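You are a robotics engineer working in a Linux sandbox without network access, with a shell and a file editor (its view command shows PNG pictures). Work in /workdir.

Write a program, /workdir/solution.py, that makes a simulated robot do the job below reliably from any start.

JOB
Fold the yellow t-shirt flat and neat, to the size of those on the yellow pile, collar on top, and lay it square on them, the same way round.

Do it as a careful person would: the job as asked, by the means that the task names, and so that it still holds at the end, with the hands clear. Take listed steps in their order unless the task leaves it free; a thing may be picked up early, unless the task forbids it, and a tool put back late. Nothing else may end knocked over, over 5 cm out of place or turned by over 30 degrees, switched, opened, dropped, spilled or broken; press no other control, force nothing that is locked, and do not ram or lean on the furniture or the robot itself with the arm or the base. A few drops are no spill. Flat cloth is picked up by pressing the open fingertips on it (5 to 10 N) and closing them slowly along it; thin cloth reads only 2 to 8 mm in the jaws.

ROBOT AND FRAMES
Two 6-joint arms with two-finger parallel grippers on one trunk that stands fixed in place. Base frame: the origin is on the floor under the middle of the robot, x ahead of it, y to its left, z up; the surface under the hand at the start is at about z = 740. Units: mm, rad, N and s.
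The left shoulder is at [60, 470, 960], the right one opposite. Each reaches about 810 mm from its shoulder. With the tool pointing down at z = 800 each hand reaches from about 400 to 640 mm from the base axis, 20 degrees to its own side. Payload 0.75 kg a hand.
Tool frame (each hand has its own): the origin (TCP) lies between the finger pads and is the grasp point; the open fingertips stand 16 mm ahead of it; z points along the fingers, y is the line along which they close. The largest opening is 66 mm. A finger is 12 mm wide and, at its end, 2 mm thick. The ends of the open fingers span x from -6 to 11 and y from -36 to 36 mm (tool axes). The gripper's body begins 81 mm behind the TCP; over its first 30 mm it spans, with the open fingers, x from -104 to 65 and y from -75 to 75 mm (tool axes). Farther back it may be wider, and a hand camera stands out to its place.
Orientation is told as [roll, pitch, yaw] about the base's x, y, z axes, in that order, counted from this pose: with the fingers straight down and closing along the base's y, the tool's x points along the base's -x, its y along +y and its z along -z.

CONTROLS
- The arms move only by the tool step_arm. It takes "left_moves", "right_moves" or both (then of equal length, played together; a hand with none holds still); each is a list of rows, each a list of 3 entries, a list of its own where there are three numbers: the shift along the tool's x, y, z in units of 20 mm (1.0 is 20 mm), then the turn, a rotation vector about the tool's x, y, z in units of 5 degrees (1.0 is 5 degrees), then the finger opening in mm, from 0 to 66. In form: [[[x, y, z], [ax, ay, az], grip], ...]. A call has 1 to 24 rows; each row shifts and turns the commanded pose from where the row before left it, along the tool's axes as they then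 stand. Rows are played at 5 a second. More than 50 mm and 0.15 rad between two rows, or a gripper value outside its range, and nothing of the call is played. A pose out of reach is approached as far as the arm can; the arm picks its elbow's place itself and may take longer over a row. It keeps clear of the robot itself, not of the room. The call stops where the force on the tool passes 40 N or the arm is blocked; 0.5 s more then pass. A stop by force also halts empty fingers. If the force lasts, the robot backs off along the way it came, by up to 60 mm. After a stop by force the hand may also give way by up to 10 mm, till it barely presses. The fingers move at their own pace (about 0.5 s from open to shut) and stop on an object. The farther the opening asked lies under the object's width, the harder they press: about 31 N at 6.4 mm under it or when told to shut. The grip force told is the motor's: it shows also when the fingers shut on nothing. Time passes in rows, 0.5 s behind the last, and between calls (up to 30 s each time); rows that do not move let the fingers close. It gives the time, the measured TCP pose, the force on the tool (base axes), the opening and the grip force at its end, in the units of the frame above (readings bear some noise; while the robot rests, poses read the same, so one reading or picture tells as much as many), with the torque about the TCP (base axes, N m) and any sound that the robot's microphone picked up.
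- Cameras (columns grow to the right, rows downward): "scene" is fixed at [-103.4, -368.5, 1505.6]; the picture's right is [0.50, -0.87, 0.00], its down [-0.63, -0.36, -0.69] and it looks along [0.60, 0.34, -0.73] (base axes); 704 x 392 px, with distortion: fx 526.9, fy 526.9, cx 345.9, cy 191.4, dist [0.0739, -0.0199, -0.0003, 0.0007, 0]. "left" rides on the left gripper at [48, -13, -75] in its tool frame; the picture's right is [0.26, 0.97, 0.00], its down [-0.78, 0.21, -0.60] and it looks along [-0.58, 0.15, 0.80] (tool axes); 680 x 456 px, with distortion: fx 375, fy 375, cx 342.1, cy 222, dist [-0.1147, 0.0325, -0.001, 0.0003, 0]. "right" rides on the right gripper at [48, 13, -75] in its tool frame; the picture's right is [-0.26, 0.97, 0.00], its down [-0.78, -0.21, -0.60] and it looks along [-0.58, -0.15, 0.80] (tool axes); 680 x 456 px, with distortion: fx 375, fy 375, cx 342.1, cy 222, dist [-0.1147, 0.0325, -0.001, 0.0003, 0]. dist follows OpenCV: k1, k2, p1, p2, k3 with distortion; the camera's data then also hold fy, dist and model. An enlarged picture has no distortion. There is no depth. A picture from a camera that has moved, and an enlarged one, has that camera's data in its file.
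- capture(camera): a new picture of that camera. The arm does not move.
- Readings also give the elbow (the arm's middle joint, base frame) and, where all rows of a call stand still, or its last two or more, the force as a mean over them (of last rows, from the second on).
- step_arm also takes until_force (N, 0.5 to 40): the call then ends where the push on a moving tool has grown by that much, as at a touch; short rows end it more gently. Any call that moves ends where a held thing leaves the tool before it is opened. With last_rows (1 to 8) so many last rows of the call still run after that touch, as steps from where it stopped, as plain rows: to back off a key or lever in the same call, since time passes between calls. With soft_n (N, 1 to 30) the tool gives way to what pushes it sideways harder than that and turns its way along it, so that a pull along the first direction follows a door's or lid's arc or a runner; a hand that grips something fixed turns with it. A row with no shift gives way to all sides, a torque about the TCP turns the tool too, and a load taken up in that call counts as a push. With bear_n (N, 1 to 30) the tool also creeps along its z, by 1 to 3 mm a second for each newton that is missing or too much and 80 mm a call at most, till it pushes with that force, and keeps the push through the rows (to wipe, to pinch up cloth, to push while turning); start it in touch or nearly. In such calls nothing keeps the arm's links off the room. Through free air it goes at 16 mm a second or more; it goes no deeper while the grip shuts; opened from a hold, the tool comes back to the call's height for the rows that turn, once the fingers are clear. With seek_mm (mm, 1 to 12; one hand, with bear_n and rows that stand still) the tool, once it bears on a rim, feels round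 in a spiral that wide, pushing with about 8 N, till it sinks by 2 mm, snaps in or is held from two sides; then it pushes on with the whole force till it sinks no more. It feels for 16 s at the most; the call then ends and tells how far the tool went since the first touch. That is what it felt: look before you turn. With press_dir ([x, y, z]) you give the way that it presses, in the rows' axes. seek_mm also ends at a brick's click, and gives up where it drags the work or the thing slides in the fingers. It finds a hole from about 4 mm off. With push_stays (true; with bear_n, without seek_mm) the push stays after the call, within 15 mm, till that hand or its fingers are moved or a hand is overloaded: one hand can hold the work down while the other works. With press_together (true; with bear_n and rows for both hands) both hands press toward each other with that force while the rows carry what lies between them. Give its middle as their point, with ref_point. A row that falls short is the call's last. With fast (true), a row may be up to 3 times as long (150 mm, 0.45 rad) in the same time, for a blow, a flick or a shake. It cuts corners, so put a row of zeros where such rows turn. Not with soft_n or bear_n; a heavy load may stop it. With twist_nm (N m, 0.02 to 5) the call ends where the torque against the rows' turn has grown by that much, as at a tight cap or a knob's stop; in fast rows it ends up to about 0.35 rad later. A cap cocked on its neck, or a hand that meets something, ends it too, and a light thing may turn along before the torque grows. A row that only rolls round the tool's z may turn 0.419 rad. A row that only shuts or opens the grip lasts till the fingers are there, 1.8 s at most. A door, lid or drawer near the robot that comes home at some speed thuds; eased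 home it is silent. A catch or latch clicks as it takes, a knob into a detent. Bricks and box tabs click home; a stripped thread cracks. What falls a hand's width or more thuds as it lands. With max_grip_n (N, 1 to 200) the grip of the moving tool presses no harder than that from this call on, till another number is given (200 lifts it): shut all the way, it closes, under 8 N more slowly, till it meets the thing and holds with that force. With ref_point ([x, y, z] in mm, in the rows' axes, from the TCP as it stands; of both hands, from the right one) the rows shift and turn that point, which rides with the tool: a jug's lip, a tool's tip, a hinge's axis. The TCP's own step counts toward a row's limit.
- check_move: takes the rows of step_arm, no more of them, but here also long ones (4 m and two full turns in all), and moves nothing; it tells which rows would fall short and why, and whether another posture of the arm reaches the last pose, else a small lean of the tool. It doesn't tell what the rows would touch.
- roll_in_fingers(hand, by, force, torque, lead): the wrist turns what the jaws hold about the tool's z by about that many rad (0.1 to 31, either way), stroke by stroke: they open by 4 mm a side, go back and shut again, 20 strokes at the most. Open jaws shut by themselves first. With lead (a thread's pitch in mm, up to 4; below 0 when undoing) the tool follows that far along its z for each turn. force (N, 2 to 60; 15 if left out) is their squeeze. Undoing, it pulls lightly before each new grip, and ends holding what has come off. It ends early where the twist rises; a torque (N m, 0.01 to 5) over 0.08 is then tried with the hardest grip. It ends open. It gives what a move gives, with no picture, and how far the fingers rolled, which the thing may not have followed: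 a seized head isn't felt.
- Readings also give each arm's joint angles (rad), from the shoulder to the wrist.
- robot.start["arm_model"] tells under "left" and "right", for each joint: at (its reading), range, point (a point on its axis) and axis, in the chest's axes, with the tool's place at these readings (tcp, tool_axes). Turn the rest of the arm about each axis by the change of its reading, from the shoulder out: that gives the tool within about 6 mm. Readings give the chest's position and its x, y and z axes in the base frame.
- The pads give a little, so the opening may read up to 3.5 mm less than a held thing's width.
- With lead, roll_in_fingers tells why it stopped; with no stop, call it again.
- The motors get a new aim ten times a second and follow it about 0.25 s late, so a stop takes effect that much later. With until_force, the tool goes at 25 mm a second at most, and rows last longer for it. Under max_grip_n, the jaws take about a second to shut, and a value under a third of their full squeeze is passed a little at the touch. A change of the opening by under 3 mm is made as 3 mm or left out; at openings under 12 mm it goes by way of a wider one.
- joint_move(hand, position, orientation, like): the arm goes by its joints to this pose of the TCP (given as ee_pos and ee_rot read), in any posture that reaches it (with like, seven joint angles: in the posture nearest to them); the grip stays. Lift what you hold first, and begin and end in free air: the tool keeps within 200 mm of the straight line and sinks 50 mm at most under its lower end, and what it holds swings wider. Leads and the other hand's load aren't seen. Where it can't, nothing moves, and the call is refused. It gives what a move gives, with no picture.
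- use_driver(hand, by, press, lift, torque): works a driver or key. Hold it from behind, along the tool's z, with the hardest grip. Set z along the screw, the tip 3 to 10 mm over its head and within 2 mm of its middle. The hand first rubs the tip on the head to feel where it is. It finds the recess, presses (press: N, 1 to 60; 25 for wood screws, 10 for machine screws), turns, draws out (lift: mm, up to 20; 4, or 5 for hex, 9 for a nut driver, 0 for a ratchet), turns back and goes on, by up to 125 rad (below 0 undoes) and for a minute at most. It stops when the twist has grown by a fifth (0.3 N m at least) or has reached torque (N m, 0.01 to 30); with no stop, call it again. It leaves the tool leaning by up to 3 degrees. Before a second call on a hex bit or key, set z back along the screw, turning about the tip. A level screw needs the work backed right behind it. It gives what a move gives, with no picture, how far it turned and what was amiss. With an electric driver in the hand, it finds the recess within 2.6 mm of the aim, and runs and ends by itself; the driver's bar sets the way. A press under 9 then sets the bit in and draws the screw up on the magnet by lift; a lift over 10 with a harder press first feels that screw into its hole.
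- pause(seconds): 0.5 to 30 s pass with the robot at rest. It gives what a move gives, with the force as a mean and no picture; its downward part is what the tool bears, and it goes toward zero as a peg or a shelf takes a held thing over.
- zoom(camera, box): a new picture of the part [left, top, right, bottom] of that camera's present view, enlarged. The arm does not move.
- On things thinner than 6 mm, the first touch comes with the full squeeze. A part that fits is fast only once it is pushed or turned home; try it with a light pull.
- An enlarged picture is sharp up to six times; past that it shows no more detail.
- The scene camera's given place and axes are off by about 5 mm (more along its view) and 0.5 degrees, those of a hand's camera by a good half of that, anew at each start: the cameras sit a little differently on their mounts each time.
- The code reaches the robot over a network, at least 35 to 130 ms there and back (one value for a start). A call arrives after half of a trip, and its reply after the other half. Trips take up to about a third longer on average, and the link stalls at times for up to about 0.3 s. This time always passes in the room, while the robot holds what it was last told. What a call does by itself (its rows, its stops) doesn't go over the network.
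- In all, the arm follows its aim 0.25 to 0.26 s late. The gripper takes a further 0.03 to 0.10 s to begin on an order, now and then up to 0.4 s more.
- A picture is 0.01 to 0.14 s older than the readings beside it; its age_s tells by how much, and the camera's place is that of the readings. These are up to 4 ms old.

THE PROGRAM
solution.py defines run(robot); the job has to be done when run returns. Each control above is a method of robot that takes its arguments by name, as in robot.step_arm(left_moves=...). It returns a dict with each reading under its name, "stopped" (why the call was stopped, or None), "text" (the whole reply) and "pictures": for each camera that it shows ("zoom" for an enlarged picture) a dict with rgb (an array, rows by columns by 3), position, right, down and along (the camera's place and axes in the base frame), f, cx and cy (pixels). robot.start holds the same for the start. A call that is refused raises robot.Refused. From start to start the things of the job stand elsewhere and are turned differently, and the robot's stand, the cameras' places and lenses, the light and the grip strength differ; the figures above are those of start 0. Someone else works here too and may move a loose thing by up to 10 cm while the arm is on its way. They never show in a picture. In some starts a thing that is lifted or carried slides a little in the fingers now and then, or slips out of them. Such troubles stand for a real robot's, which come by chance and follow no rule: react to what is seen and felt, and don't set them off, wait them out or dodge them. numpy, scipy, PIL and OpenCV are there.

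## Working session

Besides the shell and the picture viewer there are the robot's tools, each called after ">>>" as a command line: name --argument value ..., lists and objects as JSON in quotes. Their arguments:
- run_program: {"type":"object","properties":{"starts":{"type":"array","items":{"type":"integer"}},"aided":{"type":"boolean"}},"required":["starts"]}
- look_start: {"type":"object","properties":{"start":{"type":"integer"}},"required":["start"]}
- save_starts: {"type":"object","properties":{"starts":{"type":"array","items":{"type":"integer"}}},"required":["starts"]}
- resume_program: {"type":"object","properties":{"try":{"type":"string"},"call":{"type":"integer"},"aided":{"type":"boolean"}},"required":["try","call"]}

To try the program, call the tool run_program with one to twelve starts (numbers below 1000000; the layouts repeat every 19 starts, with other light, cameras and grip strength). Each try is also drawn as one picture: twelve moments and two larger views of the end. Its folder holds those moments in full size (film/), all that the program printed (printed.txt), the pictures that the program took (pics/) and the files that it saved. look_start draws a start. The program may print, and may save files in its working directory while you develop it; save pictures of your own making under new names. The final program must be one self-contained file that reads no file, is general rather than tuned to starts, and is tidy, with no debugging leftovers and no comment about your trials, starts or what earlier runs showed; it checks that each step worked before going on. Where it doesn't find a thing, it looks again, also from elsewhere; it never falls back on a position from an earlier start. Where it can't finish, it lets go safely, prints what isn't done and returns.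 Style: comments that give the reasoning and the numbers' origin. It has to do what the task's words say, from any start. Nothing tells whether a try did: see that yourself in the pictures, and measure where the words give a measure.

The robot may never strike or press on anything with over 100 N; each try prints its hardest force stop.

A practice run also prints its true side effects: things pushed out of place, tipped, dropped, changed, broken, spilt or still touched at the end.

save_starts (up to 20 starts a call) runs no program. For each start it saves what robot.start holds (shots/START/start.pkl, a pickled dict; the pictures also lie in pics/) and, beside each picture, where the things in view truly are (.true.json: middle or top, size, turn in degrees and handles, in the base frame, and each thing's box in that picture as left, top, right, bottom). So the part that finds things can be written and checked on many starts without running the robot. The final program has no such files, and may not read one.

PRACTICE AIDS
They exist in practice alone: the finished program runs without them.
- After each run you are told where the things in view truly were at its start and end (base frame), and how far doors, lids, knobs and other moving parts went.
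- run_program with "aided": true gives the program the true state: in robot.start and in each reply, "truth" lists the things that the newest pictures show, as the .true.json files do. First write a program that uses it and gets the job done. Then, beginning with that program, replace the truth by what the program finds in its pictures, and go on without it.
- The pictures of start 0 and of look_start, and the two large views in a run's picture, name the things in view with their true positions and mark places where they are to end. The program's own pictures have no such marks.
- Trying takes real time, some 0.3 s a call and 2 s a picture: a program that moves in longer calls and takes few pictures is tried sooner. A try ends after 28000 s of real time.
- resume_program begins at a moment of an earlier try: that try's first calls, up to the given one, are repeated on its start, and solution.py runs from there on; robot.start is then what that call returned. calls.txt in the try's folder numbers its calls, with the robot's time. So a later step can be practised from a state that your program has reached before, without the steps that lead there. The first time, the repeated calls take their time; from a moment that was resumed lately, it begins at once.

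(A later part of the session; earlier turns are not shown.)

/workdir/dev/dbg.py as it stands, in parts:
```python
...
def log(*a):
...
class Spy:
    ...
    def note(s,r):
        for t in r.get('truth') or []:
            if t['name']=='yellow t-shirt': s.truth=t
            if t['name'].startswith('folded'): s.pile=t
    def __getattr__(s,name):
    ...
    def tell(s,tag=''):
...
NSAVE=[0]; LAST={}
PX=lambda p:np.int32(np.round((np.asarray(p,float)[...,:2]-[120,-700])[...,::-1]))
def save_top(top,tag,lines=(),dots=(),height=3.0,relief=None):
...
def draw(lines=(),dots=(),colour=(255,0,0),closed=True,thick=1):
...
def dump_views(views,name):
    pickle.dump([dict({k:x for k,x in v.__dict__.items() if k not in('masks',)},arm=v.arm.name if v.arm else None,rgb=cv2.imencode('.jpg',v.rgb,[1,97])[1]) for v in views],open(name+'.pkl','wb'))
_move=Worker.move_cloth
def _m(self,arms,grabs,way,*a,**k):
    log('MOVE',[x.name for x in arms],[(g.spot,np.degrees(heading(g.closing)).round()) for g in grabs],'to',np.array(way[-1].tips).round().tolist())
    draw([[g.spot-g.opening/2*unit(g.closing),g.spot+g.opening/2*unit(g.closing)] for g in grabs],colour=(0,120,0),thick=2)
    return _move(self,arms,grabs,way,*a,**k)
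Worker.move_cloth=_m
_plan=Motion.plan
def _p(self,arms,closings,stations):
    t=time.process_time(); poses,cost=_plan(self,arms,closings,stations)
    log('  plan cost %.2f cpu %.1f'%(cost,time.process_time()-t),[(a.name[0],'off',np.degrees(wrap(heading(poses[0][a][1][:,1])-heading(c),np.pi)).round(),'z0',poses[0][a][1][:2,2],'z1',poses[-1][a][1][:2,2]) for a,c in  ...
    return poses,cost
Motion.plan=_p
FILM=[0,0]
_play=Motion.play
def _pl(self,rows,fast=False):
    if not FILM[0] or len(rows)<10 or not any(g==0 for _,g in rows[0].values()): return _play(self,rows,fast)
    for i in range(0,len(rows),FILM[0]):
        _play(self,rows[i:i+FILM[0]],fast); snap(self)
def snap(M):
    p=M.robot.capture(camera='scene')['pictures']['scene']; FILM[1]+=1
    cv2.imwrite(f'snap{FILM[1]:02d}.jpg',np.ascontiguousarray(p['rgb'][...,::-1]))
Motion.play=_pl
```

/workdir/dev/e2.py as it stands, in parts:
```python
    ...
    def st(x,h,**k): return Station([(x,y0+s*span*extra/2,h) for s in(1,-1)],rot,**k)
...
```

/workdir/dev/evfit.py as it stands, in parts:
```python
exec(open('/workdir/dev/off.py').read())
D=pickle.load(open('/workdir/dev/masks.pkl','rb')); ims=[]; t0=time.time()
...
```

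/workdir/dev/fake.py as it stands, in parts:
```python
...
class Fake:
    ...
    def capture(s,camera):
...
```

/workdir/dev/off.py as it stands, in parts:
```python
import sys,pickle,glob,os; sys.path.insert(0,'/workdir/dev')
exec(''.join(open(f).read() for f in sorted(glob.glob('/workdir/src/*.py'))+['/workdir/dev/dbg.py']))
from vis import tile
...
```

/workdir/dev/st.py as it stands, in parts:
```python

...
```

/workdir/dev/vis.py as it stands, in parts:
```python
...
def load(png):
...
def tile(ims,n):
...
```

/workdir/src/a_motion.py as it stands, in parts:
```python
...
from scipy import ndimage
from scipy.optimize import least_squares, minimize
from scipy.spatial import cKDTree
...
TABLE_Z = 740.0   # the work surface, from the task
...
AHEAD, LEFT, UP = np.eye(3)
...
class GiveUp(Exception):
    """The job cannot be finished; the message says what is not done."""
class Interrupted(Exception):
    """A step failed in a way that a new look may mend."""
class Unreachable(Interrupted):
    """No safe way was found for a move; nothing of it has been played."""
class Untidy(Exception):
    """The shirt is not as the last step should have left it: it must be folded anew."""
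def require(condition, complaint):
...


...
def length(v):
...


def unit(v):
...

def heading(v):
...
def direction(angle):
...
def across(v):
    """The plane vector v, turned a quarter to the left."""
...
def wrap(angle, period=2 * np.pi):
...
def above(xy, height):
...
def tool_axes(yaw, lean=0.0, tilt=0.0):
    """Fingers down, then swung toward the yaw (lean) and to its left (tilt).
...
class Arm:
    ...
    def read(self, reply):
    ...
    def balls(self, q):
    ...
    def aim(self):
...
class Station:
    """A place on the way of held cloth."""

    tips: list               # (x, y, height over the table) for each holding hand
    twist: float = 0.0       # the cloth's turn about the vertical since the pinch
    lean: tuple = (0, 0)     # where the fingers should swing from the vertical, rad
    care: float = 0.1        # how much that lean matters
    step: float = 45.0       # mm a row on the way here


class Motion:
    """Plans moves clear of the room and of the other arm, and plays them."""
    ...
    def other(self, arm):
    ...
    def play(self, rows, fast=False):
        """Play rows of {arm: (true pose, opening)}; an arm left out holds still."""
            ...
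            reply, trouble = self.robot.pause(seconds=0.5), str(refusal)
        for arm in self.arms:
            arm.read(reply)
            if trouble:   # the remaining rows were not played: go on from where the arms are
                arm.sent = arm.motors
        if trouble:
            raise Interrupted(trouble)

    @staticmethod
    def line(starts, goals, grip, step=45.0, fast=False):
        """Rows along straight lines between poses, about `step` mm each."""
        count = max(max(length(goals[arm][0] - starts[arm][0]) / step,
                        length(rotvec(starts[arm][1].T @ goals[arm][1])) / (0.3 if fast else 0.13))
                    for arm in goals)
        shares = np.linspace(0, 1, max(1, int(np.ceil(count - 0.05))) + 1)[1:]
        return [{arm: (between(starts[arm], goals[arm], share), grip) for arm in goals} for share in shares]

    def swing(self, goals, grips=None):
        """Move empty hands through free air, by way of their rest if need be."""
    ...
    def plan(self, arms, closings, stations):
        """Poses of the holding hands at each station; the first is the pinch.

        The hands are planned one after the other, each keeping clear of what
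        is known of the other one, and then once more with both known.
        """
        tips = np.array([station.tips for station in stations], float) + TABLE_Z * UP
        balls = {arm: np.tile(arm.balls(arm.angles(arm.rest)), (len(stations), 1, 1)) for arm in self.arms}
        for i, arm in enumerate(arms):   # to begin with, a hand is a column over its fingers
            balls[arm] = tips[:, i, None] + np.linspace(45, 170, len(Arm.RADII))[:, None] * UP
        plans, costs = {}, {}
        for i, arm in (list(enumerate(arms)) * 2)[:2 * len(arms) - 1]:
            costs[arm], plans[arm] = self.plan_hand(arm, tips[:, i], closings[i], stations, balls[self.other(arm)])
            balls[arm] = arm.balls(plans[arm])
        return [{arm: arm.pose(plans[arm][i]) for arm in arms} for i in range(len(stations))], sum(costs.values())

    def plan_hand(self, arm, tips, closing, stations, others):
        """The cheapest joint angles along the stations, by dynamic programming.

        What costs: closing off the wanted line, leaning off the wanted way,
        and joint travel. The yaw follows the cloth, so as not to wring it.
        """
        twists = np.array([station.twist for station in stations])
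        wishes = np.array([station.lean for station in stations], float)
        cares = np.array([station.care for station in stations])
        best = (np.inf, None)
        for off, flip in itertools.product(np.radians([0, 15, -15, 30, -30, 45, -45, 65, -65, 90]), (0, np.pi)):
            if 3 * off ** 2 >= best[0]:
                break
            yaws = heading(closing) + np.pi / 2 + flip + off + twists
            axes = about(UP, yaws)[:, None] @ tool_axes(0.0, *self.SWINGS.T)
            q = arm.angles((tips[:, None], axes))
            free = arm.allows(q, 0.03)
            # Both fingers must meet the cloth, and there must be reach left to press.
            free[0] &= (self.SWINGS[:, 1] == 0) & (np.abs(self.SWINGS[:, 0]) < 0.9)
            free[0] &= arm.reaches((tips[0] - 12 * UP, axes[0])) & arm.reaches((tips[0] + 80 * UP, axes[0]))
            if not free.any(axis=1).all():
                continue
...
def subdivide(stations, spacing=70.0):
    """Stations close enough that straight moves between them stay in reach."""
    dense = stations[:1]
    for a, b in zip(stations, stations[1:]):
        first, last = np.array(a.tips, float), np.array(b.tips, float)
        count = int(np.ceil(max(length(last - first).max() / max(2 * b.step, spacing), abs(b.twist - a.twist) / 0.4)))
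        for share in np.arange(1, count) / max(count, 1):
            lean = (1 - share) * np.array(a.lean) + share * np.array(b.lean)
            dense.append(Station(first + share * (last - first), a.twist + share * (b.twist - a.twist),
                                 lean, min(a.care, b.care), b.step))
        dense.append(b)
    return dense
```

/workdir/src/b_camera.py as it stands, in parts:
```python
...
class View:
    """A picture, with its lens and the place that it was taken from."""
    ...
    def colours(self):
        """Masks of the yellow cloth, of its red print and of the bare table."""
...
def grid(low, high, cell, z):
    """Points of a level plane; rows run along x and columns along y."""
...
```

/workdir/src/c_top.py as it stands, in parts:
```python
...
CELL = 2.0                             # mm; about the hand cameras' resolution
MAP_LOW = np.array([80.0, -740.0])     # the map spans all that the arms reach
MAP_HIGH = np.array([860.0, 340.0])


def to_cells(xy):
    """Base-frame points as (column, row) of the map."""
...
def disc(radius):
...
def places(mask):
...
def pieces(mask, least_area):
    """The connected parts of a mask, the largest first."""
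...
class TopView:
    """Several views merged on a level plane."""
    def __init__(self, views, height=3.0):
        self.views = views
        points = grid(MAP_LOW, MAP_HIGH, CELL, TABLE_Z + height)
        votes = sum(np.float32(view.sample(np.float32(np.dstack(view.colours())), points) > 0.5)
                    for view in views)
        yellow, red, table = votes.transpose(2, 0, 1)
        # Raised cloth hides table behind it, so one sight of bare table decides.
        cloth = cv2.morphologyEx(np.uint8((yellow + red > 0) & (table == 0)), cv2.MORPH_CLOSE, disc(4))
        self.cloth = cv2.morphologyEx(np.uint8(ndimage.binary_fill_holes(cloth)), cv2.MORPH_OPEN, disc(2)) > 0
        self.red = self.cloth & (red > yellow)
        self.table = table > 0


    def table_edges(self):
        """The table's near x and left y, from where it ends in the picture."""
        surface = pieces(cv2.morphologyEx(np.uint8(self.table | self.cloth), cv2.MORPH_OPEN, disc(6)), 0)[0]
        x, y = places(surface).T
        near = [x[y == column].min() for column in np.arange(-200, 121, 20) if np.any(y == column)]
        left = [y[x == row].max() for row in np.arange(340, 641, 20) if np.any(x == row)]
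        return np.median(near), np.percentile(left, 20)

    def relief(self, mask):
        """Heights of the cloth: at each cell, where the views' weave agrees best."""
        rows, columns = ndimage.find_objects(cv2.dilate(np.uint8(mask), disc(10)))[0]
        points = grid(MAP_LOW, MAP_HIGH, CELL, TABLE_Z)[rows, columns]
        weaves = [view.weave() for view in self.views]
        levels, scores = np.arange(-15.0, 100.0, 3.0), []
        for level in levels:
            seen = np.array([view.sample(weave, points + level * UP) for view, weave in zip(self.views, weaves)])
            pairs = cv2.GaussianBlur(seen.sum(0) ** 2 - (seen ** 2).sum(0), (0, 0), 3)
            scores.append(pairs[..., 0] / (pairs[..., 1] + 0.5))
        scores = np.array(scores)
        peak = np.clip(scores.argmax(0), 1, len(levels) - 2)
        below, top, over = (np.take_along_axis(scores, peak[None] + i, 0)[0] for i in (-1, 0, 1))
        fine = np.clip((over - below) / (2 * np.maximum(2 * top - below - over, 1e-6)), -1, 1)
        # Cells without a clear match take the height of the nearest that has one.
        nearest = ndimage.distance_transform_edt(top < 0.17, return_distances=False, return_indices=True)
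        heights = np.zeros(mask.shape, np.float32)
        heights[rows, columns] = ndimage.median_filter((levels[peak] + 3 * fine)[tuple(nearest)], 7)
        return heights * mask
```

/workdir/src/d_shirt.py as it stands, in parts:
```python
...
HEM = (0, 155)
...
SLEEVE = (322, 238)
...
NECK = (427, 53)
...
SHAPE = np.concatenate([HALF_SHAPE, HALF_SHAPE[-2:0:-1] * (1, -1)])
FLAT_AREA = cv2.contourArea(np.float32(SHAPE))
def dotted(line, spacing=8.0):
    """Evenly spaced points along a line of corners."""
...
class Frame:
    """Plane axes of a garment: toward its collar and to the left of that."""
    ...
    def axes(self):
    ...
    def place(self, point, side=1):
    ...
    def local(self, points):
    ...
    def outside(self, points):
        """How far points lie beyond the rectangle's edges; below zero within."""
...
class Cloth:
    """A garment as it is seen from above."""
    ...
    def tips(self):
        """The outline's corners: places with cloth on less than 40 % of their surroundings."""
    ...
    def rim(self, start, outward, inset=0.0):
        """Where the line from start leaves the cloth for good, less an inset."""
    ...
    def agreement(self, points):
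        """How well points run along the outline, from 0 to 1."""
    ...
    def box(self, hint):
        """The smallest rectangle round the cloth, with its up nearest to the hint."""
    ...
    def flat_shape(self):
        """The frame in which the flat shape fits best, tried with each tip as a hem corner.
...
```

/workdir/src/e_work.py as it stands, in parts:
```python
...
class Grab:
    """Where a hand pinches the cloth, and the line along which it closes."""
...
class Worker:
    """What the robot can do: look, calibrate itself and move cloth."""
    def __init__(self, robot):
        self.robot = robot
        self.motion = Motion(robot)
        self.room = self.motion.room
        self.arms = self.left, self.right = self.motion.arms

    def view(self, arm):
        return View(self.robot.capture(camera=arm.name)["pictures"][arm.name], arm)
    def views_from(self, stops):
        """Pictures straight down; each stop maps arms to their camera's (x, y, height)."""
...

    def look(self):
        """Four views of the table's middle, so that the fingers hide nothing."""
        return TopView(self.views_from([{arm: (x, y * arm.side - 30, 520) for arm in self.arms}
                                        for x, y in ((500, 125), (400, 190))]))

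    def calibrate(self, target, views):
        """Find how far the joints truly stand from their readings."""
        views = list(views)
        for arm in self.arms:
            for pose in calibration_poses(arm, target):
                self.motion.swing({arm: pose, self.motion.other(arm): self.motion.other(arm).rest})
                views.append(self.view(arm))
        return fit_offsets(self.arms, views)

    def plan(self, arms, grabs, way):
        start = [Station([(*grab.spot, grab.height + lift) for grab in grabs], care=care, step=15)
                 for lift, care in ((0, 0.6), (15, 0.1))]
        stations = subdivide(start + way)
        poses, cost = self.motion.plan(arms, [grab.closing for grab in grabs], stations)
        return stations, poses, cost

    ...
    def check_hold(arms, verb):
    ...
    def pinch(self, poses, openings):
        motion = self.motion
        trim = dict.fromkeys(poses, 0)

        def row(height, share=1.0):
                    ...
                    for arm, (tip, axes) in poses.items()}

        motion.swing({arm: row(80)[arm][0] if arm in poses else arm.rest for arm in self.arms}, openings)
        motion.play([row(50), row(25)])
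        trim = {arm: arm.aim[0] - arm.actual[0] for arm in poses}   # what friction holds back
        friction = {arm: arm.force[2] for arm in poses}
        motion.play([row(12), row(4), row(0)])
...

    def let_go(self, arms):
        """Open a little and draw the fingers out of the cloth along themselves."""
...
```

View /workdir/pics/a.jpg

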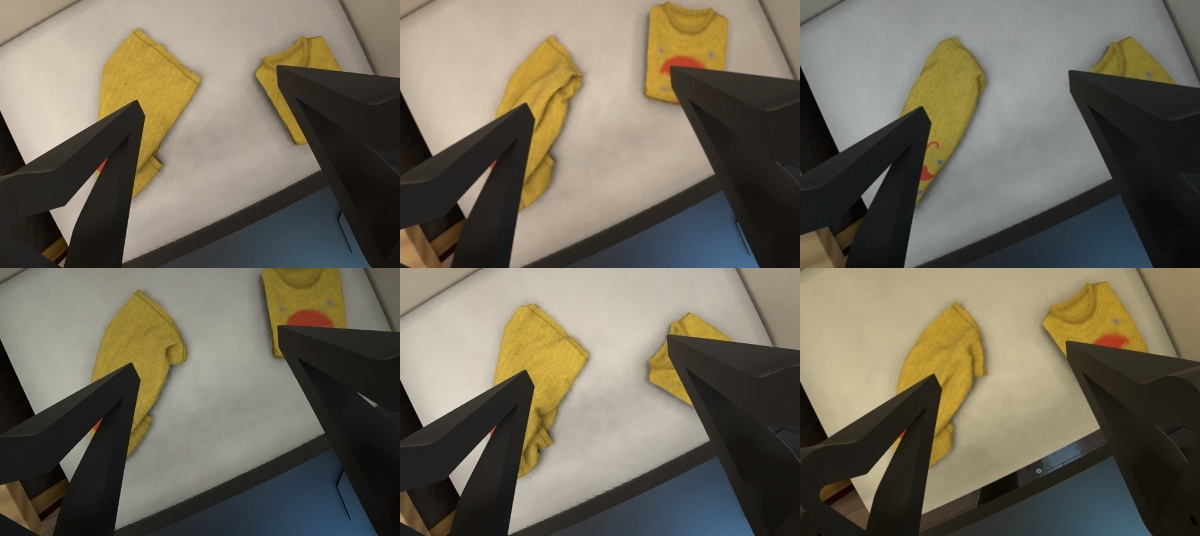

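```bash
cd /workdir; python3 - <<'E'
a=open('src/a_motion.py').read()
a=a.replace('''    twist: float = 0.0       # the cloth's turn about the vertical since the pinch
''','''    twist: object = 0.0      # the turn about the vertical since the pinch, of all hands or of each
''')
a=a.replace('''        plans, costs = {}, {}
        for i, arm in (list(enumerate(arms)) * 2)[:2 * len(arms) - 1]:
            costs[arm], plans[arm] = self.plan_hand(arm, tips[:, i], closings[i], stations, balls[self.other(arm)])
''','''        twists = np.array([np.broadcast_to(station.twist, len(arms)) for station in stations])
        plans, costs = {}, {}
        for i, arm in (list(enumerate(arms)) * 2)[:2 * len(arms) - 1]:
            costs[arm], plans[arm] = self.plan_hand(arm, tips[:, i], heading(closings[i]) + twists[:, i],
                                                    stations, balls[self.other(arm)])
''')
a=a.replace("def plan_hand(self, arm, tips, closing, stations, others):","def plan_hand(self, arm, tips, closings, stations, others):")
a=a.replace('''        twists = np.array([station.twist for station in stations])
        wishes''','''        wishes''')
a=a.replace("yaws = heading(closing) + np.pi / 2 + flip + off + twists","yaws = closings + np.pi / 2 + flip + off")
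a=a.replace('''        count = int(np.ceil(max(length(last - first).max() / max(2 * b.step, spacing), abs(b.twist - a.twist) / 0.4)))
''','''        twist = np.subtract(b.twist, a.twist)
        count = int(np.ceil(max(length(last - first).max() / max(2 * b.step, spacing), np.abs(twist).max() / 0.4)))
''').replace('''a.twist + share * (b.twist - a.twist),''','''a.twist + share * twist,''')
open('src/a_motion.py','w').write(a)
c=open('src/c_top.py').read()
c=c.replace('''        self.table = table > 0


''','''        self.table = table > 0

''').replace('''"""The table's near x and left y, from where it ends in the picture."""''','''"""The table's near x, left y and right y, from where it ends in the picture."""''')
c=c.replace('''        return np.median(near), np.percentile(left, 20)
''','''        right = [y[x == row].min() for row in np.arange(380, 541, 20) if np.any(x == row)]
        return np.median(near), np.percentile(left, 20), np.percentile(right, 70)
''')
c=c.replace('''MAP_HIGH = np.array([860.0, 340.0])
''','''MAP_HIGH = np.array([860.0, 340.0])
MAP = grid(MAP_LOW, MAP_HIGH, CELL, TABLE_Z)
''').replace("points = grid(MAP_LOW, MAP_HIGH, CELL, TABLE_Z + height)","points = MAP + height * UP").replace("grid(MAP_LOW, MAP_HIGH, CELL, TABLE_Z)[rows, columns]","MAP[rows, columns]")
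open('src/c_top.py','w').write(c)
e=open('src/e_work.py').read()
i,j=e.index('    def look(self):'),e.index('    def calibrate')
e=e[:i]+'''    def look(self, stops, height=3.0):
        top = TopView(self.views_from(stops), height)
        self.scene = self.scene_colours()
        return top

    def scene_colours(self):
        return View(self.robot.capture(camera="scene")["pictures"]["scene"]).colours()

    def check_unmoved(self):
        """In the fixed camera, cloth and bare table must not have changed places since the look."""
        (yellow, _, table), (yellow_now, _, table_now) = self.scene, self.scene_colours()
        changed = ndimage.binary_opening((yellow & table_now) | (table & yellow_now), np.ones((3, 3)))
        if changed.sum() > 100 + 0.02 * yellow.sum():
            raise Interrupted("something was moved since the last look")

'''+e[j:]
i,j=e.index('    def plan(self, arms, grabs, way):'),e.index('    @staticmethod\n    def check_hold')
e=e[:i]+'''    def plan(self, grabs, ways):
        """The stations and poses of the first of the ways that the arms can go."""
        start = [Station([(*grab.spot, grab.height + lift) for grab in grabs.values()], care=care, step=15)
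                 for lift, care in ((0, 0.6), (15, 0.1))]
        for way in ways:
            stations = subdivide(start + way)
            try:
                return stations, self.motion.plan(list(grabs), [g.closing for g in grabs.values()], stations)[0]
            except Unreachable:
                continue
        raise Unreachable("the cloth is out of reach")

    def move_cloth(self, grabs, ways):
        """Pinch as grabs tells for each arm, carry along a way and let go at its end."""
        motion, arms = self.motion, list(grabs)
        stations, poses = self.plan(grabs, ways)
        rows = [row for first, last, station in zip(poses[1:], poses[2:], stations[2:])
                for row in motion.line(first, last, 0, station.step, fast=station.step > 50)]
        try:
            self.pinch(poses[0], {arm: grab.opening for arm, grab in grabs.items()})
            motion.play(motion.line(poses[0], poses[1], 0, 8))
            self.check_hold(arms, "missed")
            self.carry(rows, fast=any(station.step > 50 for station in stations))
            self.check_hold(arms, "lost")
        finally:
            self.let_go(arms)

    def carry(self, rows, fast):
        """If the cloth slips from one of two hands, the other still lays it down."""
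        try:
            self.motion.play(rows, fast)
        except Interrupted:
            holding = [arm for arm in rows[0] if arm.holds]
            if not 0 < len(holding) < len(rows[0]):
                raise
            here = np.argmin([length(row[holding[0]][0][0] - holding[0].aim[0]) for row in rows])
            self.motion.play(rows[here + 1:])

'''+e[j:]
e=e.replace('''        motion.play([row(50), row(25)])
''','''        motion.play([row(50), row(25)])
        self.check_unmoved()
''').replace('''        self.arms = self.left, self.right = self.motion.arms
''','''        self.arms = self.left, self.right = self.motion.arms
        self.scene = None   # the fixed camera's colour masks at the last look
''')
open('src/e_work.py','w').write(e)
E
cat > src/f_job.py <<'E'


# ----------------------------------------------------------------- the job

VAR = dict(hem_twist=2.5, flip_diag=1.0, lead=None)


def tip_grab(cloth, tip, depth=14):
    inward = cloth.inward(tip)
    return Grab(tip + depth * inward, across(inward))


def towing(start, goal, hitch):
    """The frames that a packet passes from start to goal, towed by its point `hitch`.

    Sliding on its whole underside, it trails like a cart whose axle lies
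    behind its middle by (radius of gyration) squared over the hitch's distance.
    """
    axle = -hitch * (start.size @ start.size / 12) / (hitch @ hitch)
    first, last = start.place(axle), goal.place(axle)
    handle = length(last - first) / 3
    controls = np.array([first, first + handle * unit(start.way(hitch)), last - handle * unit(goal.way(hitch)), last])
    curve, shares = BPoly(controls[:, None], [0, 1]), np.linspace(0, 1, 13)
    ups = direction(heading(curve(shares, 1)) - heading(hitch))
    return [Frame(point - Frame(point, up).way(axle), up, start.size) for point, up in zip(curve(shares), ups)]


class Job(Worker):
    """The steps of the job. Each begins by checking what the one before has left."""

    def __init__(self, robot):
        super().__init__(robot)
        # Four views of the table's middle, so that the fingers hide nothing.
        self.table_stops = [{arm: (x, y * arm.side - 30, 520) for arm in self.arms}
                            for x, y in ((500, 125), (400, 190))]
        self.more_stops = [{self.left: (330, 60, 560), self.right: (480, -400, 520)}]
        self.pile = self.pile_height = self.pile_mask = self.packet_size = None

    # Looking

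    def yellow_things(self, top, least_area=8000):
        return pieces(top.cloth & (MAP[..., 1] < self.room.left + 15), least_area)

    def prepare(self):
        """Calibrate the arms on the shirt's weave, then find the table's edges and the pile."""
        views = []
        for stops in (self.table_stops, self.more_stops):
            views += self.views_from(stops)
            centres = [places(mask).mean(0) for view in views
                       for mask in self.yellow_things(TopView([view], 30), 5000)]
            # Both hands' cameras must get near it, so it has to lie between the arms.
            centres = [centre for centre in centres if abs(centre[1]) < 270]
            if centres and self.calibrate(above(np.median(centres, axis=0), 22), views) > 0.6:
                break
        else:
            raise GiveUp("the shirt was not seen well enough to calibrate the arms; it is not folded")
        self.room.near, self.room.left, self.room.right = TopView(views).table_edges()
        for stops in ([], self.more_stops):
            top = TopView(views + self.views_from(stops))
            things = [Cloth(mask, top.red, top.relief(mask)) for mask in self.yellow_things(top)]
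            if len(things) >= 2:
                break
        else:
            raise GiveUp("the shirt and the yellow pile were not both found; the shirt is not folded")
        pile = min(things, key=lambda thing: np.median(np.abs(thing.heights - np.median(thing.heights))))
        self.pile_mask, self.pile_height = pile.mask, np.median(pile.heights)   # the pile is the level one
        self.pile = pile.box(AHEAD[:2])
        self.see_pile()

    def see_shirt(self):
        for stops in (self.table_stops, self.more_stops + self.table_stops):
            top = self.look(stops)
            things = self.yellow_things(top)
            if len(things) >= 2:   # the pile lies apart, so a move of it can be followed
                self.pile_mask = max(things, key=lambda mask: np.sum(mask & self.pile_mask))
            top.cloth &= cv2.dilate(np.uint8(self.pile_mask), disc(6)) == 0
            for mask in self.yellow_things(top):
                return Cloth(mask, top.red, top.relief(mask))
        raise GiveUp("the shirt is no longer to be seen; it is not on the pile")

    def look_over_pile(self, height):
        """All the cloth at the pile, seen by the right hand from four sides."""
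        self.motion.swing({self.left: self.left.rest})
        eyes = np.clip(self.pile.origin + [(70, 90), (70, -60), (-60, -60), (-60, 90)],
                       (320, self.room.right + 150), np.inf)
        top = self.look([{self.right: (x, y, 440)} for x, y in eyes], height)
        footprint = self.pile.outside(MAP[..., :2]) < 0
        things = [mask for mask in self.yellow_things(top) if np.any(mask & footprint)]
        if not things:
            raise Interrupted("the pile was not seen")
        mask = max(things, key=lambda mask: np.sum(mask & footprint))
        return mask, top.red, top.relief(mask)

    def see_pile(self):
        """Measure the pile's top shirt. Its print lies toward the end without the collar."""
        mask, red, heights = self.look_over_pile(self.pile_height - 5)
        level = cv2.morphologyEx(np.uint8(mask & (heights > 0.65 * self.pile_height)), cv2.MORPH_OPEN, disc(10))
        for part in pieces(ndimage.binary_fill_holes(level), 20000):
            top = Cloth(part, red, heights)
            frame = top.box(AHEAD[:2])
            long_way = frame.axes[np.argmax(frame.size)]
            if top.print_share > 0.3:
                self.pile = top.box(long_way * np.sign(long_way @ (frame.origin - top.red.mean(0))))
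                self.pile_height = np.median(top.heights)
                return
        raise Interrupted("the pile's top was not made out")

    # Spreading

    def spread_and_fold_first_side(self):
        """Hang the shirt by ever better points until it lies flat, face up, collar to the left.

        Hung by any tip, a true corner sinks lowest. Hung by both of these,
        one half falls open and shows a sleeve and the hem corner below it.
        Hung by those two, the whole shirt opens.
        """
        blind_moves = side_moves = 0
        for _ in range(14):
            shirt = self.see_shirt()
            shape = shirt.flat_shape()
            side = self.open_side(shirt, shape) if side_moves < 3 else None
            try:
                if self.lies_flat(shirt, shape):
                    return self.fold_first_side(shirt, shape)
                if side and shape.up[1] > -0.3:
                    self.hang_by_side(shirt, shape, side)
                    blind_moves, side_moves = 0, side_moves + 1
                elif side:   # the collar lies to the right: bring its end round
                    self.drag_out(shirt, shirt.corner(shape.place(NECK, side), shape.up))
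                    blind_moves = 1
                elif blind_moves % 3 and np.ptp(shirt.edge, axis=0) @ (1, 1) > 480:
                    self.hang_by_ends(shirt, again=blind_moves % 3 == 2)
                    blind_moves += 1
                else:   # the tip that sticks out most, best on the far side, where there is room
                    self.drag_out(shirt, max(shirt.edge, key=lambda p: length(p - shirt.centre) + 0.3 * p[0]))
                    blind_moves, side_moves = 1, 0
            except Unreachable:
                blind_moves, side_moves = 0, 3
            except Interrupted as trouble:
                print(f"Looking again: {trouble}.")
        raise Untidy("the shirt would not lie flat")

    @staticmethod
    def side_corners(shirt, shape, side):
        return (shirt.corner(shape.place(SLEEVE, side), shape.way((0.4, 1), side)),
                shirt.corner(shape.place(HEM, side), shape.way((-1, 1), side)))

    def open_side(self, shirt, shape):
        """The side, 1 or -1, whose sleeve and hem corner lie nearest to their places, if any does."""
        if shirt.area < 0.55 * FLAT_AREA or shirt.agreement(shape.place(dotted(SHAPE))) < 0.35:
            return None
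        misses = {}
        for side in (1, -1):
            sleeve, hem = self.side_corners(shirt, shape, side)
            miss = length(np.array([sleeve, hem]) - shape.place([SLEEVE, HEM], side))
            if np.all(miss < (80, 45)) and 305 < length(sleeve - hem) < 375:
                misses[side] = miss.sum()
        return min(misses, key=misses.get, default=None)

    @staticmethod
    def lies_flat(shirt, shape):
        """Face up, collar to the left, and the far half's hem corner and shoulder in place."""
        lines = ([(0, 50), HEM, (100, 155)], [(412, 0), NECK, (398, 100)])
        return (shirt.print_share > 0.6 and shirt.area > 0.8 * FLAT_AREA and shape.up[1] > 0.7
                and all(shirt.agreement(shape.place(dotted(line), -1)) > 0.7 for line in lines))

    def drag_out(self, shirt, tip):
        """Hang the shirt by one tip and draw it out across the table, tip to the left."""
        grab, near = tip_grab(shirt, tip), max(300, self.room.near + 50)
        twist = wrap(np.radians(130) - heading(grab.spot - shirt.centre))
        ways = ([Station([(*grab.spot, 300)]), Station([(600, -210, 470)], share * twist / 2),
                 Station([(near / 2 + 290, -40, 210)], share * twist), Station([(near, 110, 12)], share * twist)]
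                for share in (1, 0.5, 0))
        self.move_cloth({self.right: grab}, ways)

    def hang_by_ends(self, shirt, again):
        """Hang it by its two ends or, if that has not opened it, by one and what then hung lowest."""
        edge = shirt.edge[::2]
        ends = edge[list(np.unravel_index(length(edge[:, None] - edge).argmax(), (len(edge),) * 2))]
        right, left = sorted(ends, key=lambda end: end @ (-0.3, 1))
        if again:
            right = edge[np.argmax(np.abs((edge - left) @ across(unit(right - left))) + 0.3 * length(edge - left))]
        grabs = [tip_grab(shirt, left), tip_grab(shirt, right)]
        self.hang_and_lay(grabs, length(grabs[0].spot - grabs[1].spot) + 8, 390 if again else 340, away=True)

    def hang_by_side(self, shirt, shape, side):
        """Laid back the way it came up, the shirt keeps its face; laid the other way, it turns over."""
        grabs = [tip_grab(shirt, corner) for corner in self.side_corners(shirt, shape, side)]
        # 345 mm is the way between the two pinches round the armpit, just taut.
        self.hang_and_lay(grabs, 345, 390, away=(side < 0) == (shirt.print_share > 0.15))

    def hang_and_lay(self, grabs, span, height, away):
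        """Hang the shirt between the hands and draw it down onto the table, away from the robot or toward it."""
        twist = wrap(np.pi / 2 - heading(grabs[0].spot - grabs[1].spot))
        sense = 1 if away else -1

        def way(spare):
            near, far = max(285, self.room.near + 35) + 0.6 * spare, 605 - spare
            first, last = (near, far)[::sense]
            left = min(self.room.left - 68, span / 2 - 40) - 0.6 * spare   # the hand is 65 mm wide

            def at(x, z, **more):
                return Station([(x, left, z), (x, left - span, z)], twist, **more)

            return [Station([(*grab.spot, 100) for grab in grabs]), at(last - 50 * sense, height),
                    at(first, height, step=80), at(first + 120 * sense, 110, step=70), at(last - 65 * sense, 40),
                    at(last, 10, lean=(-0.6 * sense, 0), care=0.8, step=30)]

        self.move_cloth(dict(zip(self.arms, grabs)), map(way, (0, 25, 50)))

    # Folding

    @property
    def widths(self):
        """The strip's width at the shoulders and at the hem.

        Soft folds spread by about 10 mm, and the hem half is to hide under the other.
        """
        return self.pile.size[1] - np.array([10, 25])

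    def fold_first_side(self, shirt, shape):
        """Lift the far fold line and lay the shirt back face down, with that side folded on top."""
        out = shape.way((0, -1))
        shoulder, hem = self.widths / 2 + ROLL
        neck = shirt.corner(shape.place(NECK, -1), shape.up, 25)
        corner = self.side_corners(shirt, shape, -1)[1]
        spots = [shirt.rim(neck + (shoulder - NECK[1]) * out, shape.up, 18),
                 shirt.rim(corner + (hem - HEM[1]) * out, -shape.up, 14)]
        self.hang_and_lay([Grab(spot, out) for spot in spots], length(spots[0] - spots[1]) + 15, 335, away=False)

    def fold_second_side(self):
        """Carry the far sleeve and hem corner over to their mirror places."""
        shirt = self.see_shirt()
        rows = np.linspace(*np.percentile(shirt.points[:, 1], [8, 88]), 15)
        crease = np.array([shirt.rim(np.array([400, y]), -AHEAD[:2]) for y in rows])
        up = unit([np.polyfit(crease[:, 1], crease[:, 0], 1)[0], 1])
        out = -across(up)
        shape = Frame(shirt.rim(crease.mean(0) + self.widths.mean() / 2 * out, -up), up)
        sleeve = shirt.corner(shape.place(SLEEVE, -1), shape.way((0.2, -1)), 60)
        hem = self.side_corners(shirt, shape, -1)[1]
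        misses = length(np.array([sleeve, hem]) - shape.place([SLEEVE, HEM], -1))
        log("  first side", np.ptp(crease @ out), misses, shape.local(np.array([sleeve, hem])))
        require(shirt.print_share < 0.15 and np.ptp(crease @ out) < 18 and np.all(misses < (40, 30)),
                "the first side's fold is not straight and flat")
        grabs = [Grab(tip_grab(shirt, sleeve, 18).spot, out), Grab(hem + 14 * up - 13 * out, out)]
        flaps = [(grab.spot - crease.mean(0)) @ out - width for grab, width in zip(grabs, self.widths)]

        def at(share, rise, **more):   # the tuft in the jaws takes up 15 mm of each flap
            return Station([(*(grab.spot - share * (2 * flap - 2 * ROLL - 15) * out + taut * up), 14 + rise * flap)
                            for grab, flap, taut in zip(grabs, flaps, (4, -4))], step=25, **more)

        way = [at(0.2, 0.4), at(0.5, 0.55), at(0.8, 0.35), at(1, 0, lean=0.8 * out, care=1)]
        self.move_cloth(dict(zip(self.arms, grabs)), [way])

    def fold_in_half(self):
        """Carry the hem's corners, pinched across the side folds, over to the shoulders."""
        shirt = self.see_shirt()
        strip = shirt.box(LEFT[:2])
        up, left = strip.axes
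        self.check_rectangle(shirt, strip, NECK[0], "the strip")
        grabs = [Grab(shirt.rim(shirt.rim(strip.place((25 - strip.size[0] / 2, 0)), side * left, 14), -up, 15),
                      left, 36) for side in (1, -1)]
        # The fold moves half as far as the hem, and its roll takes up some cloth.
        travel = 2 * (strip.size[0] - (self.pile.size[0] - 5)) - 45

        def way(short):
            def at(share, height, **more):
                return Station([(*(grab.spot + share * (travel - short) * up + 3 * side * left), height)
                                for grab, side in zip(grabs, (1, -1))],
                               share * VAR["hem_twist"] * np.array([1, -1]), step=25, **more)

            return [at(0.2, 90), at(0.5, 160), at(0.78, 100), at(1, 28, lean=-0.8 * up, care=0.5)]

        self.move_cloth(dict(zip(self.arms, grabs)), map(way, (0, 12, 24)))

    def check_rectangle(self, cloth, box, long, name):
        """The task's measures of neatness: size within 25 mm, nothing sticking out by 15 mm."""
        up, left = box.axes
        bulges = []
        for outward, along, (depth, breadth) in ((left, up, box.size[::-1]), (-left, up, box.size[::-1]),
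                                                 (-up, left, box.size)):
            rims = [cloth.rim(box.origin + share * breadth * along, outward) for share in np.linspace(-0.35, 0.35, 9)]
            bulges.append(depth / 2 - np.median((rims - box.origin) @ outward))
        log("  RECT", name, box.origin, np.degrees(heading(box.up)).round(), box.size, "bulges", np.array(bulges),
            "fill", round(cloth.area / np.prod(box.size), 2))
        require(np.all(np.abs(box.size - (long, self.pile.size[1])) < 25 + VAR.get("lax", 0)), f"{name} is not of the right size")
        require(max(bulges) < 15 + VAR.get("lax", 0), f"something sticks out of {name}")

    # Stacking

    def hitch(self, size, end):
        """The right-hand corner of the collar end (1) or of the folded end (-1), as pinched."""
        return np.array([end * (size[0] / 2 - (34 if end > 0 else 14)), 12 - size[1] / 2])

    def towing_cost(self, packet, end):
        """The sharpest bend on the way to the pile, in rad per 100 mm; bends on the pile count double."""
        frames = towing(packet, self.pile, self.hitch(packet.size, end))
        corners = np.array([frame.corners() for frame in frames])
        hands = np.array([frame.place(self.hitch(packet.size, end)) for frame in frames])
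        if corners[..., 0].min() < max(self.room.near, 190) or hands[:, 0].min() < min(250, hands[-1, 0]):
            return np.inf
        centres, ups = np.array([frame.origin for frame in frames]), np.array([frame.up for frame in frames])
        bends = 100 * np.abs(wrap(np.diff(heading(ups)))) / length(np.diff(centres, axis=0))
        return np.max(bends * np.linspace(1, 2, len(bends)))

    def runways(self, size):
        """Places on the bare table from which the packet can be towed onto the pile, best first."""
        options = []
        for x, y, angle in itertools.product(range(360, 521, 20), range(-160, 61, 30), range(-50, 51, 10)):
            packet = Frame(np.array([x, y], float), direction(np.radians(angle)), size)
            corners = packet.corners()
            # Both hands must reach their corner, and above the place where the packet first touches.
            hands = [packet.place([(-size[0] / 2, size[1] / 2), (170, size[1] / 2)], arm.side) for arm in self.arms]
            stretch = max(length(spots - arm.shoulder[:2]).max() for arm, spots in zip(self.arms, hands))
            if (stretch < 750 and corners[:, 0].min() > max(self.room.near, 235)
                    and corners[:, 1].max() < self.room.left - 50
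                    and self.pile.outside(dotted(corners[[0, 1, 2, 3, 0]]) + 25 * packet.up).min() > 40):
                cost = min(self.towing_cost(packet, end) for end in (1, -1))
                options.append((cost + 0.002 * abs(angle) + 0.002 * max(stretch - 680, 0), packet))
        return [packet for cost, packet in sorted(options, key=lambda option: option[0]) if cost < np.inf]

    def turn_over(self):
        """Lift the packet by the ends of its fold and lay it down face up, ready for towing."""
        self.see_pile()
        shirt = self.see_shirt()
        packet = shirt.box(LEFT[:2])
        self.check_rectangle(shirt, packet, self.pile.size[0], "the packet")
        grabs = []
        for side in (-1, 1):   # face down, the far corner is the left one
            outward = unit(packet.way((-1, 1), side))
            corner = shirt.corner(packet.place(packet.size / 2 * (-1, side)), outward)
            grabs.append(Grab(corner - 14 * outward, unit(packet.way((-1, VAR["flip_diag"]), side)), 42))
        half, drop = length(grabs[0].spot - grabs[1].spot) / 2 + 4, packet.size[0]

        def way(goal):
            twist = wrap(heading(goal.up) - heading(-packet.up))

            def at(ahead, height, **more):
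                return Station([(*goal.place((ahead + 8 - drop / 2, half), side), height) for side in (1, -1)],
                               twist, step=25, **more)

            lifts = [Station([(*(grab.spot + packet.way((ahead, 4), side)), height)
                              for grab, side in zip(grabs, (-1, 1))], step=25)
                     for ahead, height in ((0, 110), (30, drop + 30))]
            return lifts + [at(280, drop + 30), at(200, 0.85 * drop), at(110, 0.55 * drop),
                            at(45, 60, lean=0.6 * goal.up, care=0.5), at(0, 26, lean=0.9 * goal.up, care=1)]

        self.move_cloth(dict(zip(self.arms, grabs)), map(way, self.runways(packet.size)[:30:3]))

    def tow_onto_pile(self):
        """Draw the packet up onto the pile by a corner; only the right arm reaches there."""
        shirt = self.see_shirt()
        require(shirt.print_share > 0.6, "the packet does not lie face up")
        packet = shirt.box(shirt.centre - shirt.red.mean(0))
        self.check_rectangle(shirt, packet, self.pile.size[0], "the packet")
        end = min((1, -1), key=lambda end: self.towing_cost(packet, end))
        outward = unit(packet.way((0.7 if end > 0 else -1, -1)))
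        grab = Grab(shirt.corner(packet.place(self.hitch(packet.size, end)), outward) - 15 * outward, outward, 46)
        hitch = packet.local(grab.spot)
        frames = towing(packet, self.pile, hitch)[1:]
        spots = np.array([frame.place(hitch) for frame in frames])
        heights = np.minimum.reduce([20 + 1.5 * length(spots - grab.spot),
                                     self.pile_height + np.minimum(20 + 0.6 * length(spots - spots[-1]), 75)])
        log("  TOW end", end, "cost", self.towing_cost(packet, end), "hitch", hitch)
        draw([spots], closed=False)
        self.packet_size = packet.size
        way = [Station([(*spot, height)], wrap(heading(frame.up) - heading(packet.up)), step=22)
               for frame, spot, height in zip(frames, spots, heights)]
        self.move_cloth({self.right: grab}, [way])

    def see_stack(self):
        """The shirt on the pile: what rises over the pile's top or lies beyond it."""
        mask, red, heights = self.look_over_pile(self.pile_height + 10)
        mask &= (heights > self.pile_height + 7) | (self.pile.outside(MAP[..., :2]) > 14)
        parts = pieces(cv2.morphologyEx(np.uint8(ndimage.binary_fill_holes(mask)), cv2.MORPH_OPEN, disc(8)), 15000)
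        require(parts, "the shirt is not on the pile")
        return Cloth(parts[0], red, heights)

    def square_up(self):
        for _ in range(3):
            shirt = self.see_stack()
            packet = shirt.box(self.pile.up)
            log("  STACK raw size", packet.size)
            packet.origin += (self.packet_size - packet.size)[0] / 2 * packet.up
            shift, twist = self.pile.origin - packet.origin, wrap(heading(self.pile.up) - heading(packet.up))
            log("  STACK off", self.pile.local(packet.origin), -np.degrees(twist).round(1))
            if length(shift) < 9 and abs(twist) < np.radians(4):
                return
            lever = np.clip(packet.size @ packet.size / 12 * twist / length(shift), -70, 70)
            spot = shirt.rim(packet.origin - lever * across(unit(shift)), unit(shift), 15)
            goal = self.pile.place(packet.local(spot))
            self.move_cloth({self.right: Grab(spot, unit(shift), 44, self.pile_height)},
                            [[Station([(*goal, self.pile_height + 20)], twist, step=10)]])
E
sed -i 's/^from scipy.optimize import least_squares, minimize/from scipy.interpolate import BPoly\nfrom scipy.optimize import least_squares/' src/a_motion.py
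sed -i 's/^FLAT_AREA = .*/&\nROLL = 3.0            # a fold is round: its edge lies this much short of its line/' src/d_shirt.py
python3 - <<'E'
d=open('/workdir/dev/dbg.py').read()
i,j=d.index('_move=Worker.move_cloth'),d.index('_plan=Motion.plan')
d=d[:i]+'''_move=Worker.move_cloth
def _m(self,grabs,ways):
    log('MOVE',[(a.name[0],g.spot,np.degrees(heading(g.closing)).round()) for a,g in grabs.items()])
    draw([[g.spot-g.opening/2*unit(g.closing),g.spot+g.opening/2*unit(g.closing)] for g in grabs.values()],colour=(0,120,0),thick=2)
    return _move(self,grabs,ways)
Worker.move_cloth=_m
import inspect
def caller(): return [f.function for f in inspect.stack() if f.function.split('_')[0] in('spread','fold','turn','tow','square','prepare','take')][-1].replace('fold_','')[:6]
_look=Worker.look
def _l(self,stops,height=3.0): self.top=_look(self,stops,height); self.toph=height; return self.top
Worker.look=_l
def seen(self,C,tag,base=0):
    log('LOOK',NSAVE[0]+1,tag,'area %.2f print %.2f'%(C.area/FLAT_AREA,C.print_share),'H',np.percentile(C.heights,[5,25,50,75,95])-base,'call',self.robot.n)
    H=np.zeros(C.mask.shape); H[C.mask]=C.heights-base+1e-3
    save_top(self.top,tag,[C.edge],self.robot.truth['own_corners'] if self.robot.truth else (),self.toph,H); self.robot.tell(tag); return C
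_ss=Job.see_shirt; Job.see_shirt=lambda self:seen(self,_ss(self),caller())
_st=Job.see_stack
def _s(self):
    C=seen(self,_st(self),'pile',self.pile_height); draw([self.pile.corners()],colour=(0,0,255)); log('  pile truth',self.robot.pile and (self.robot.pile['centre'],self.robot.pile['yaw']+90)); return C
Job.see_stack=_s
_sp=Job.see_pile
def _q(self):
    try: _sp(self)
    finally: dump_views(self.top.views,'pileviews')
    log('PILE',self.pile.origin,np.degrees(heading(self.pile.up)).round(1),self.pile.size,round(self.pile_height,1),'truth',self.robot.pile and (self.robot.pile['centre'],self.robot.pile['yaw']+90))
Job.see_pile=_q
_fs=Cloth.flat_shape
def _f(self):
    F=_fs(self); log('  fit agreement %.2f'%self.agreement(F.place(dotted(SHAPE))),F.up); draw([F.place(SHAPE)],colour=(0,0,255)); return F
Cloth.flat_shape=_f
_cal=Worker.calibrate
def _c(self,t,v):
    q=_cal(self,t,v); log('cal',t,round(q,2),[np.degrees(a.offset) for a in self.arms]); pickle.dump([(a.offset,a.mount) for a in self.arms],open('offsets.pkl','wb')); return q
Worker.calibrate=_c
'''+d[j:]
d=d.replace("if t['name'].startswith('folded'): s.pile=t","if t['name'].startswith('folded') and t['centre'][2]>762: s.pile=t")
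d=d.replace("    t=time.process_time(); poses,cost=_plan(self,arms,closings,stations)\n","    t=time.process_time()\n    try: poses,cost=_plan(self,arms,closings,stations)\n    except Unreachable as e: log('  unreachable',e,np.array(stations[-1].tips).round().tolist()); raise\n")
d=d.replace("for a,c in zip(arms,closings)])","for a,c in zip(arms,closings)],'to',np.array(stations[-1].tips).round().astype(int).tolist())")
open('/workdir/dev/dbg.py','w').write(d)
E
cat > dev/which.py <<'E'
PILES={0: (367, -454, 3), 1: (511, -392, -27), 2: (388, -379, 6), 3: (459, -454, -33), 4: (343, -504, 20), 5: (522, -367, -13), 6: (487, -441, -28), 7: (462, -498, -19), 8: (360, -464, -26), 9: (369, -387, 11), 10: (334, -489, 5), 11: (341, -536, 9), 12: (346, -441, 31), 13: (529, -413, -11), 14: (413, -460, 6), 15: (484, -454, -9), 16: (408, -484, 4), 17: (495, -438, -9), 18: (503, -366, 12)}
def which(J): return min(PILES,key=lambda k:length(J.pile.origin-PILES[k][:2])+abs(np.degrees(heading(J.pile.up))-PILES[k][2]))
WATCH=(above((300,120),330),tool_axes(np.radians(-62)+np.pi,-1.75))
def side_snap(W):
    p=W.robot.capture(camera='left')['pictures']['left']; FILM[1]+=1
    cv2.imwrite(f'snap{FILM[1]:02d}.jpg',np.ascontiguousarray(p['rgb'][70:340,125:555,::-1]))
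def main(robot,f):
    robot=Spy(robot); J=Job(robot); robot.motion=J.motion
    try:
        if 'restore' in globals(): restore(J)
        else: J.prepare()
        log(J.room); pickle.dump(dict(off=[(a.offset,a.mount) for a in J.arms],room=list(vars(J.room).values()),pile=list(vars(J.pile).values()),h=J.pile_height,hull=cv2.convexHull(np.float32(places(J.pile_mask)))[:,0]),open('state.pkl','wb'))
        f(J)
    except Exception as e: log(traceback.format_exc()); print(repr(e)[:100])
E
cat > dev/state.py <<'E'
import sys,pickle,numpy as np
d=pickle.load(open(f'/workdir/runs/{sys.argv[1]}/state.pkl','rb')); L=lambda x:np.round(np.array(x,float),5).tolist()
open('/workdir/dev/st.py','w').write(f'''
def restore(J):
    for a,(o,m) in zip(J.arms,{L(d['off'])}): a.offset=np.array(o); a.mount=np.array(m)
    J.room.near,J.room.left,J.room.right={L(d['room'])}
    J.pile=Frame(*np.array({L(d['pile'])})); J.pile_height={L(d['h'])}
    J.pile_mask=cv2.fillPoly(np.zeros(MAP.shape[:2],np.uint8),[np.int32(to_cells({L(d['hull'])}))],1)>0
''')
E
cat > /tmp/t.py <<'E'
exec(open('/workdir/dev/off.py').read()); exec(open('/workdir/dev/which.py').read())
from fake import Fake
import matplotlib
E
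cat > dev/runway.py <<'E'
exec(open('/workdir/dev/off.py').read()); exec(open('/workdir/dev/which.py').read())
from fake import Fake
ims=[]; ROOMS={0:(174,240),12:(178,244),13:(214,242),14:(256,188),15:(210,240),1:(206,242),2:(170,194),3:(174,188),4:(210,240),5:(210,240),6:(182,188),7:(176,188)}
for n,(x,y,a) in PILES.items():
    J=Job(Fake(n)); J.pile=Frame(np.array([x,y],float),direction(np.radians(a)),np.array([229.,189])); J.pile_height=42
    J.room.near,J.room.left,J.room.right=(256 if n==15 else 180),188,min(-636,y-150)
    size=np.array([224.,180]); t=time.time(); R=J.runways(size); im=np.full((700,1020,3),255,np.uint8)
    cv2.polylines(im,[PX(J.pile.corners())],True,(0,0,255),4)
    if R:
        p=R[0]; c={e:J.towing_cost(p,e) for e in(1,-1)}; e=min(c,key=c.get); print(n,len(R),p.origin,np.degrees(heading(p.up)).round(),e,round(c[e],2),round(time.time()-t,1))
        fr=towing(p,J.pile,J.hitch(size,e))
        for f in fr[::3]: cv2.polylines(im,[PX(f.corners())],True,(0,160,0),2)
        cv2.polylines(im,[PX([f.place(J.hitch(size,e)) for f in fr])],False,(255,0,0),4)
    ims.append(cv2.putText(cv2.resize(im[::-1,::-1],(306,210),interpolation=cv2.INTER_AREA),str(n),(3,16),0,.6,(0,0,0),1))
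cv2.imwrite('/workdir/pics/a.jpg',tile(ims+[ims[0]*0],5))
E
python3 dev/runway.py
```

```text
0 284 [ 520. -160.] 50.0 -1 0.8 0.3
1 193 [380. -10.] -20.0 1 0.07 0.2
2 219 [ 520. -100.] 20.0 -1 1.07 0.3
3 271 [380. -10.] -40.0 1 0.04 0.3
4 282 [ 520. -160.] 30.0 -1 0.12 0.3
5 182 [ 360. -100.] 0.0 1 0.22 0.2
6 259 [380. -70.] -30.0 1 0.03 0.3
7 286 [380. -10.] -50.0 1 0.41 0.3
8 286 [520.  20.] 0.0 -1 1.79 0.3
9 219 [ 520. -100.] 20.0 -1 0.66 0.3
10 284 [ 520. -160.] 50.0 -1 0.49 0.3
11 282 [ 520. -160.] 50.0 -1 0.45 0.4
12 257 [ 460. -130.] 30.0 -1 0.03 0.3
13 252 [ 360. -160.] 0.0 1 0.17 0.3
14 284 [ 520. -160.] 50.0 -1 1.1 0.3
15 231 [380.  20.] 0.0 1 0.98 0.3
16 284 [ 520. -160.] 50.0 -1 1.11 0.3
17 284 [ 360. -160.] 0.0 1 0.68 0.3
18 224 [360.  20.] 0.0 1 1.45 0.3
```

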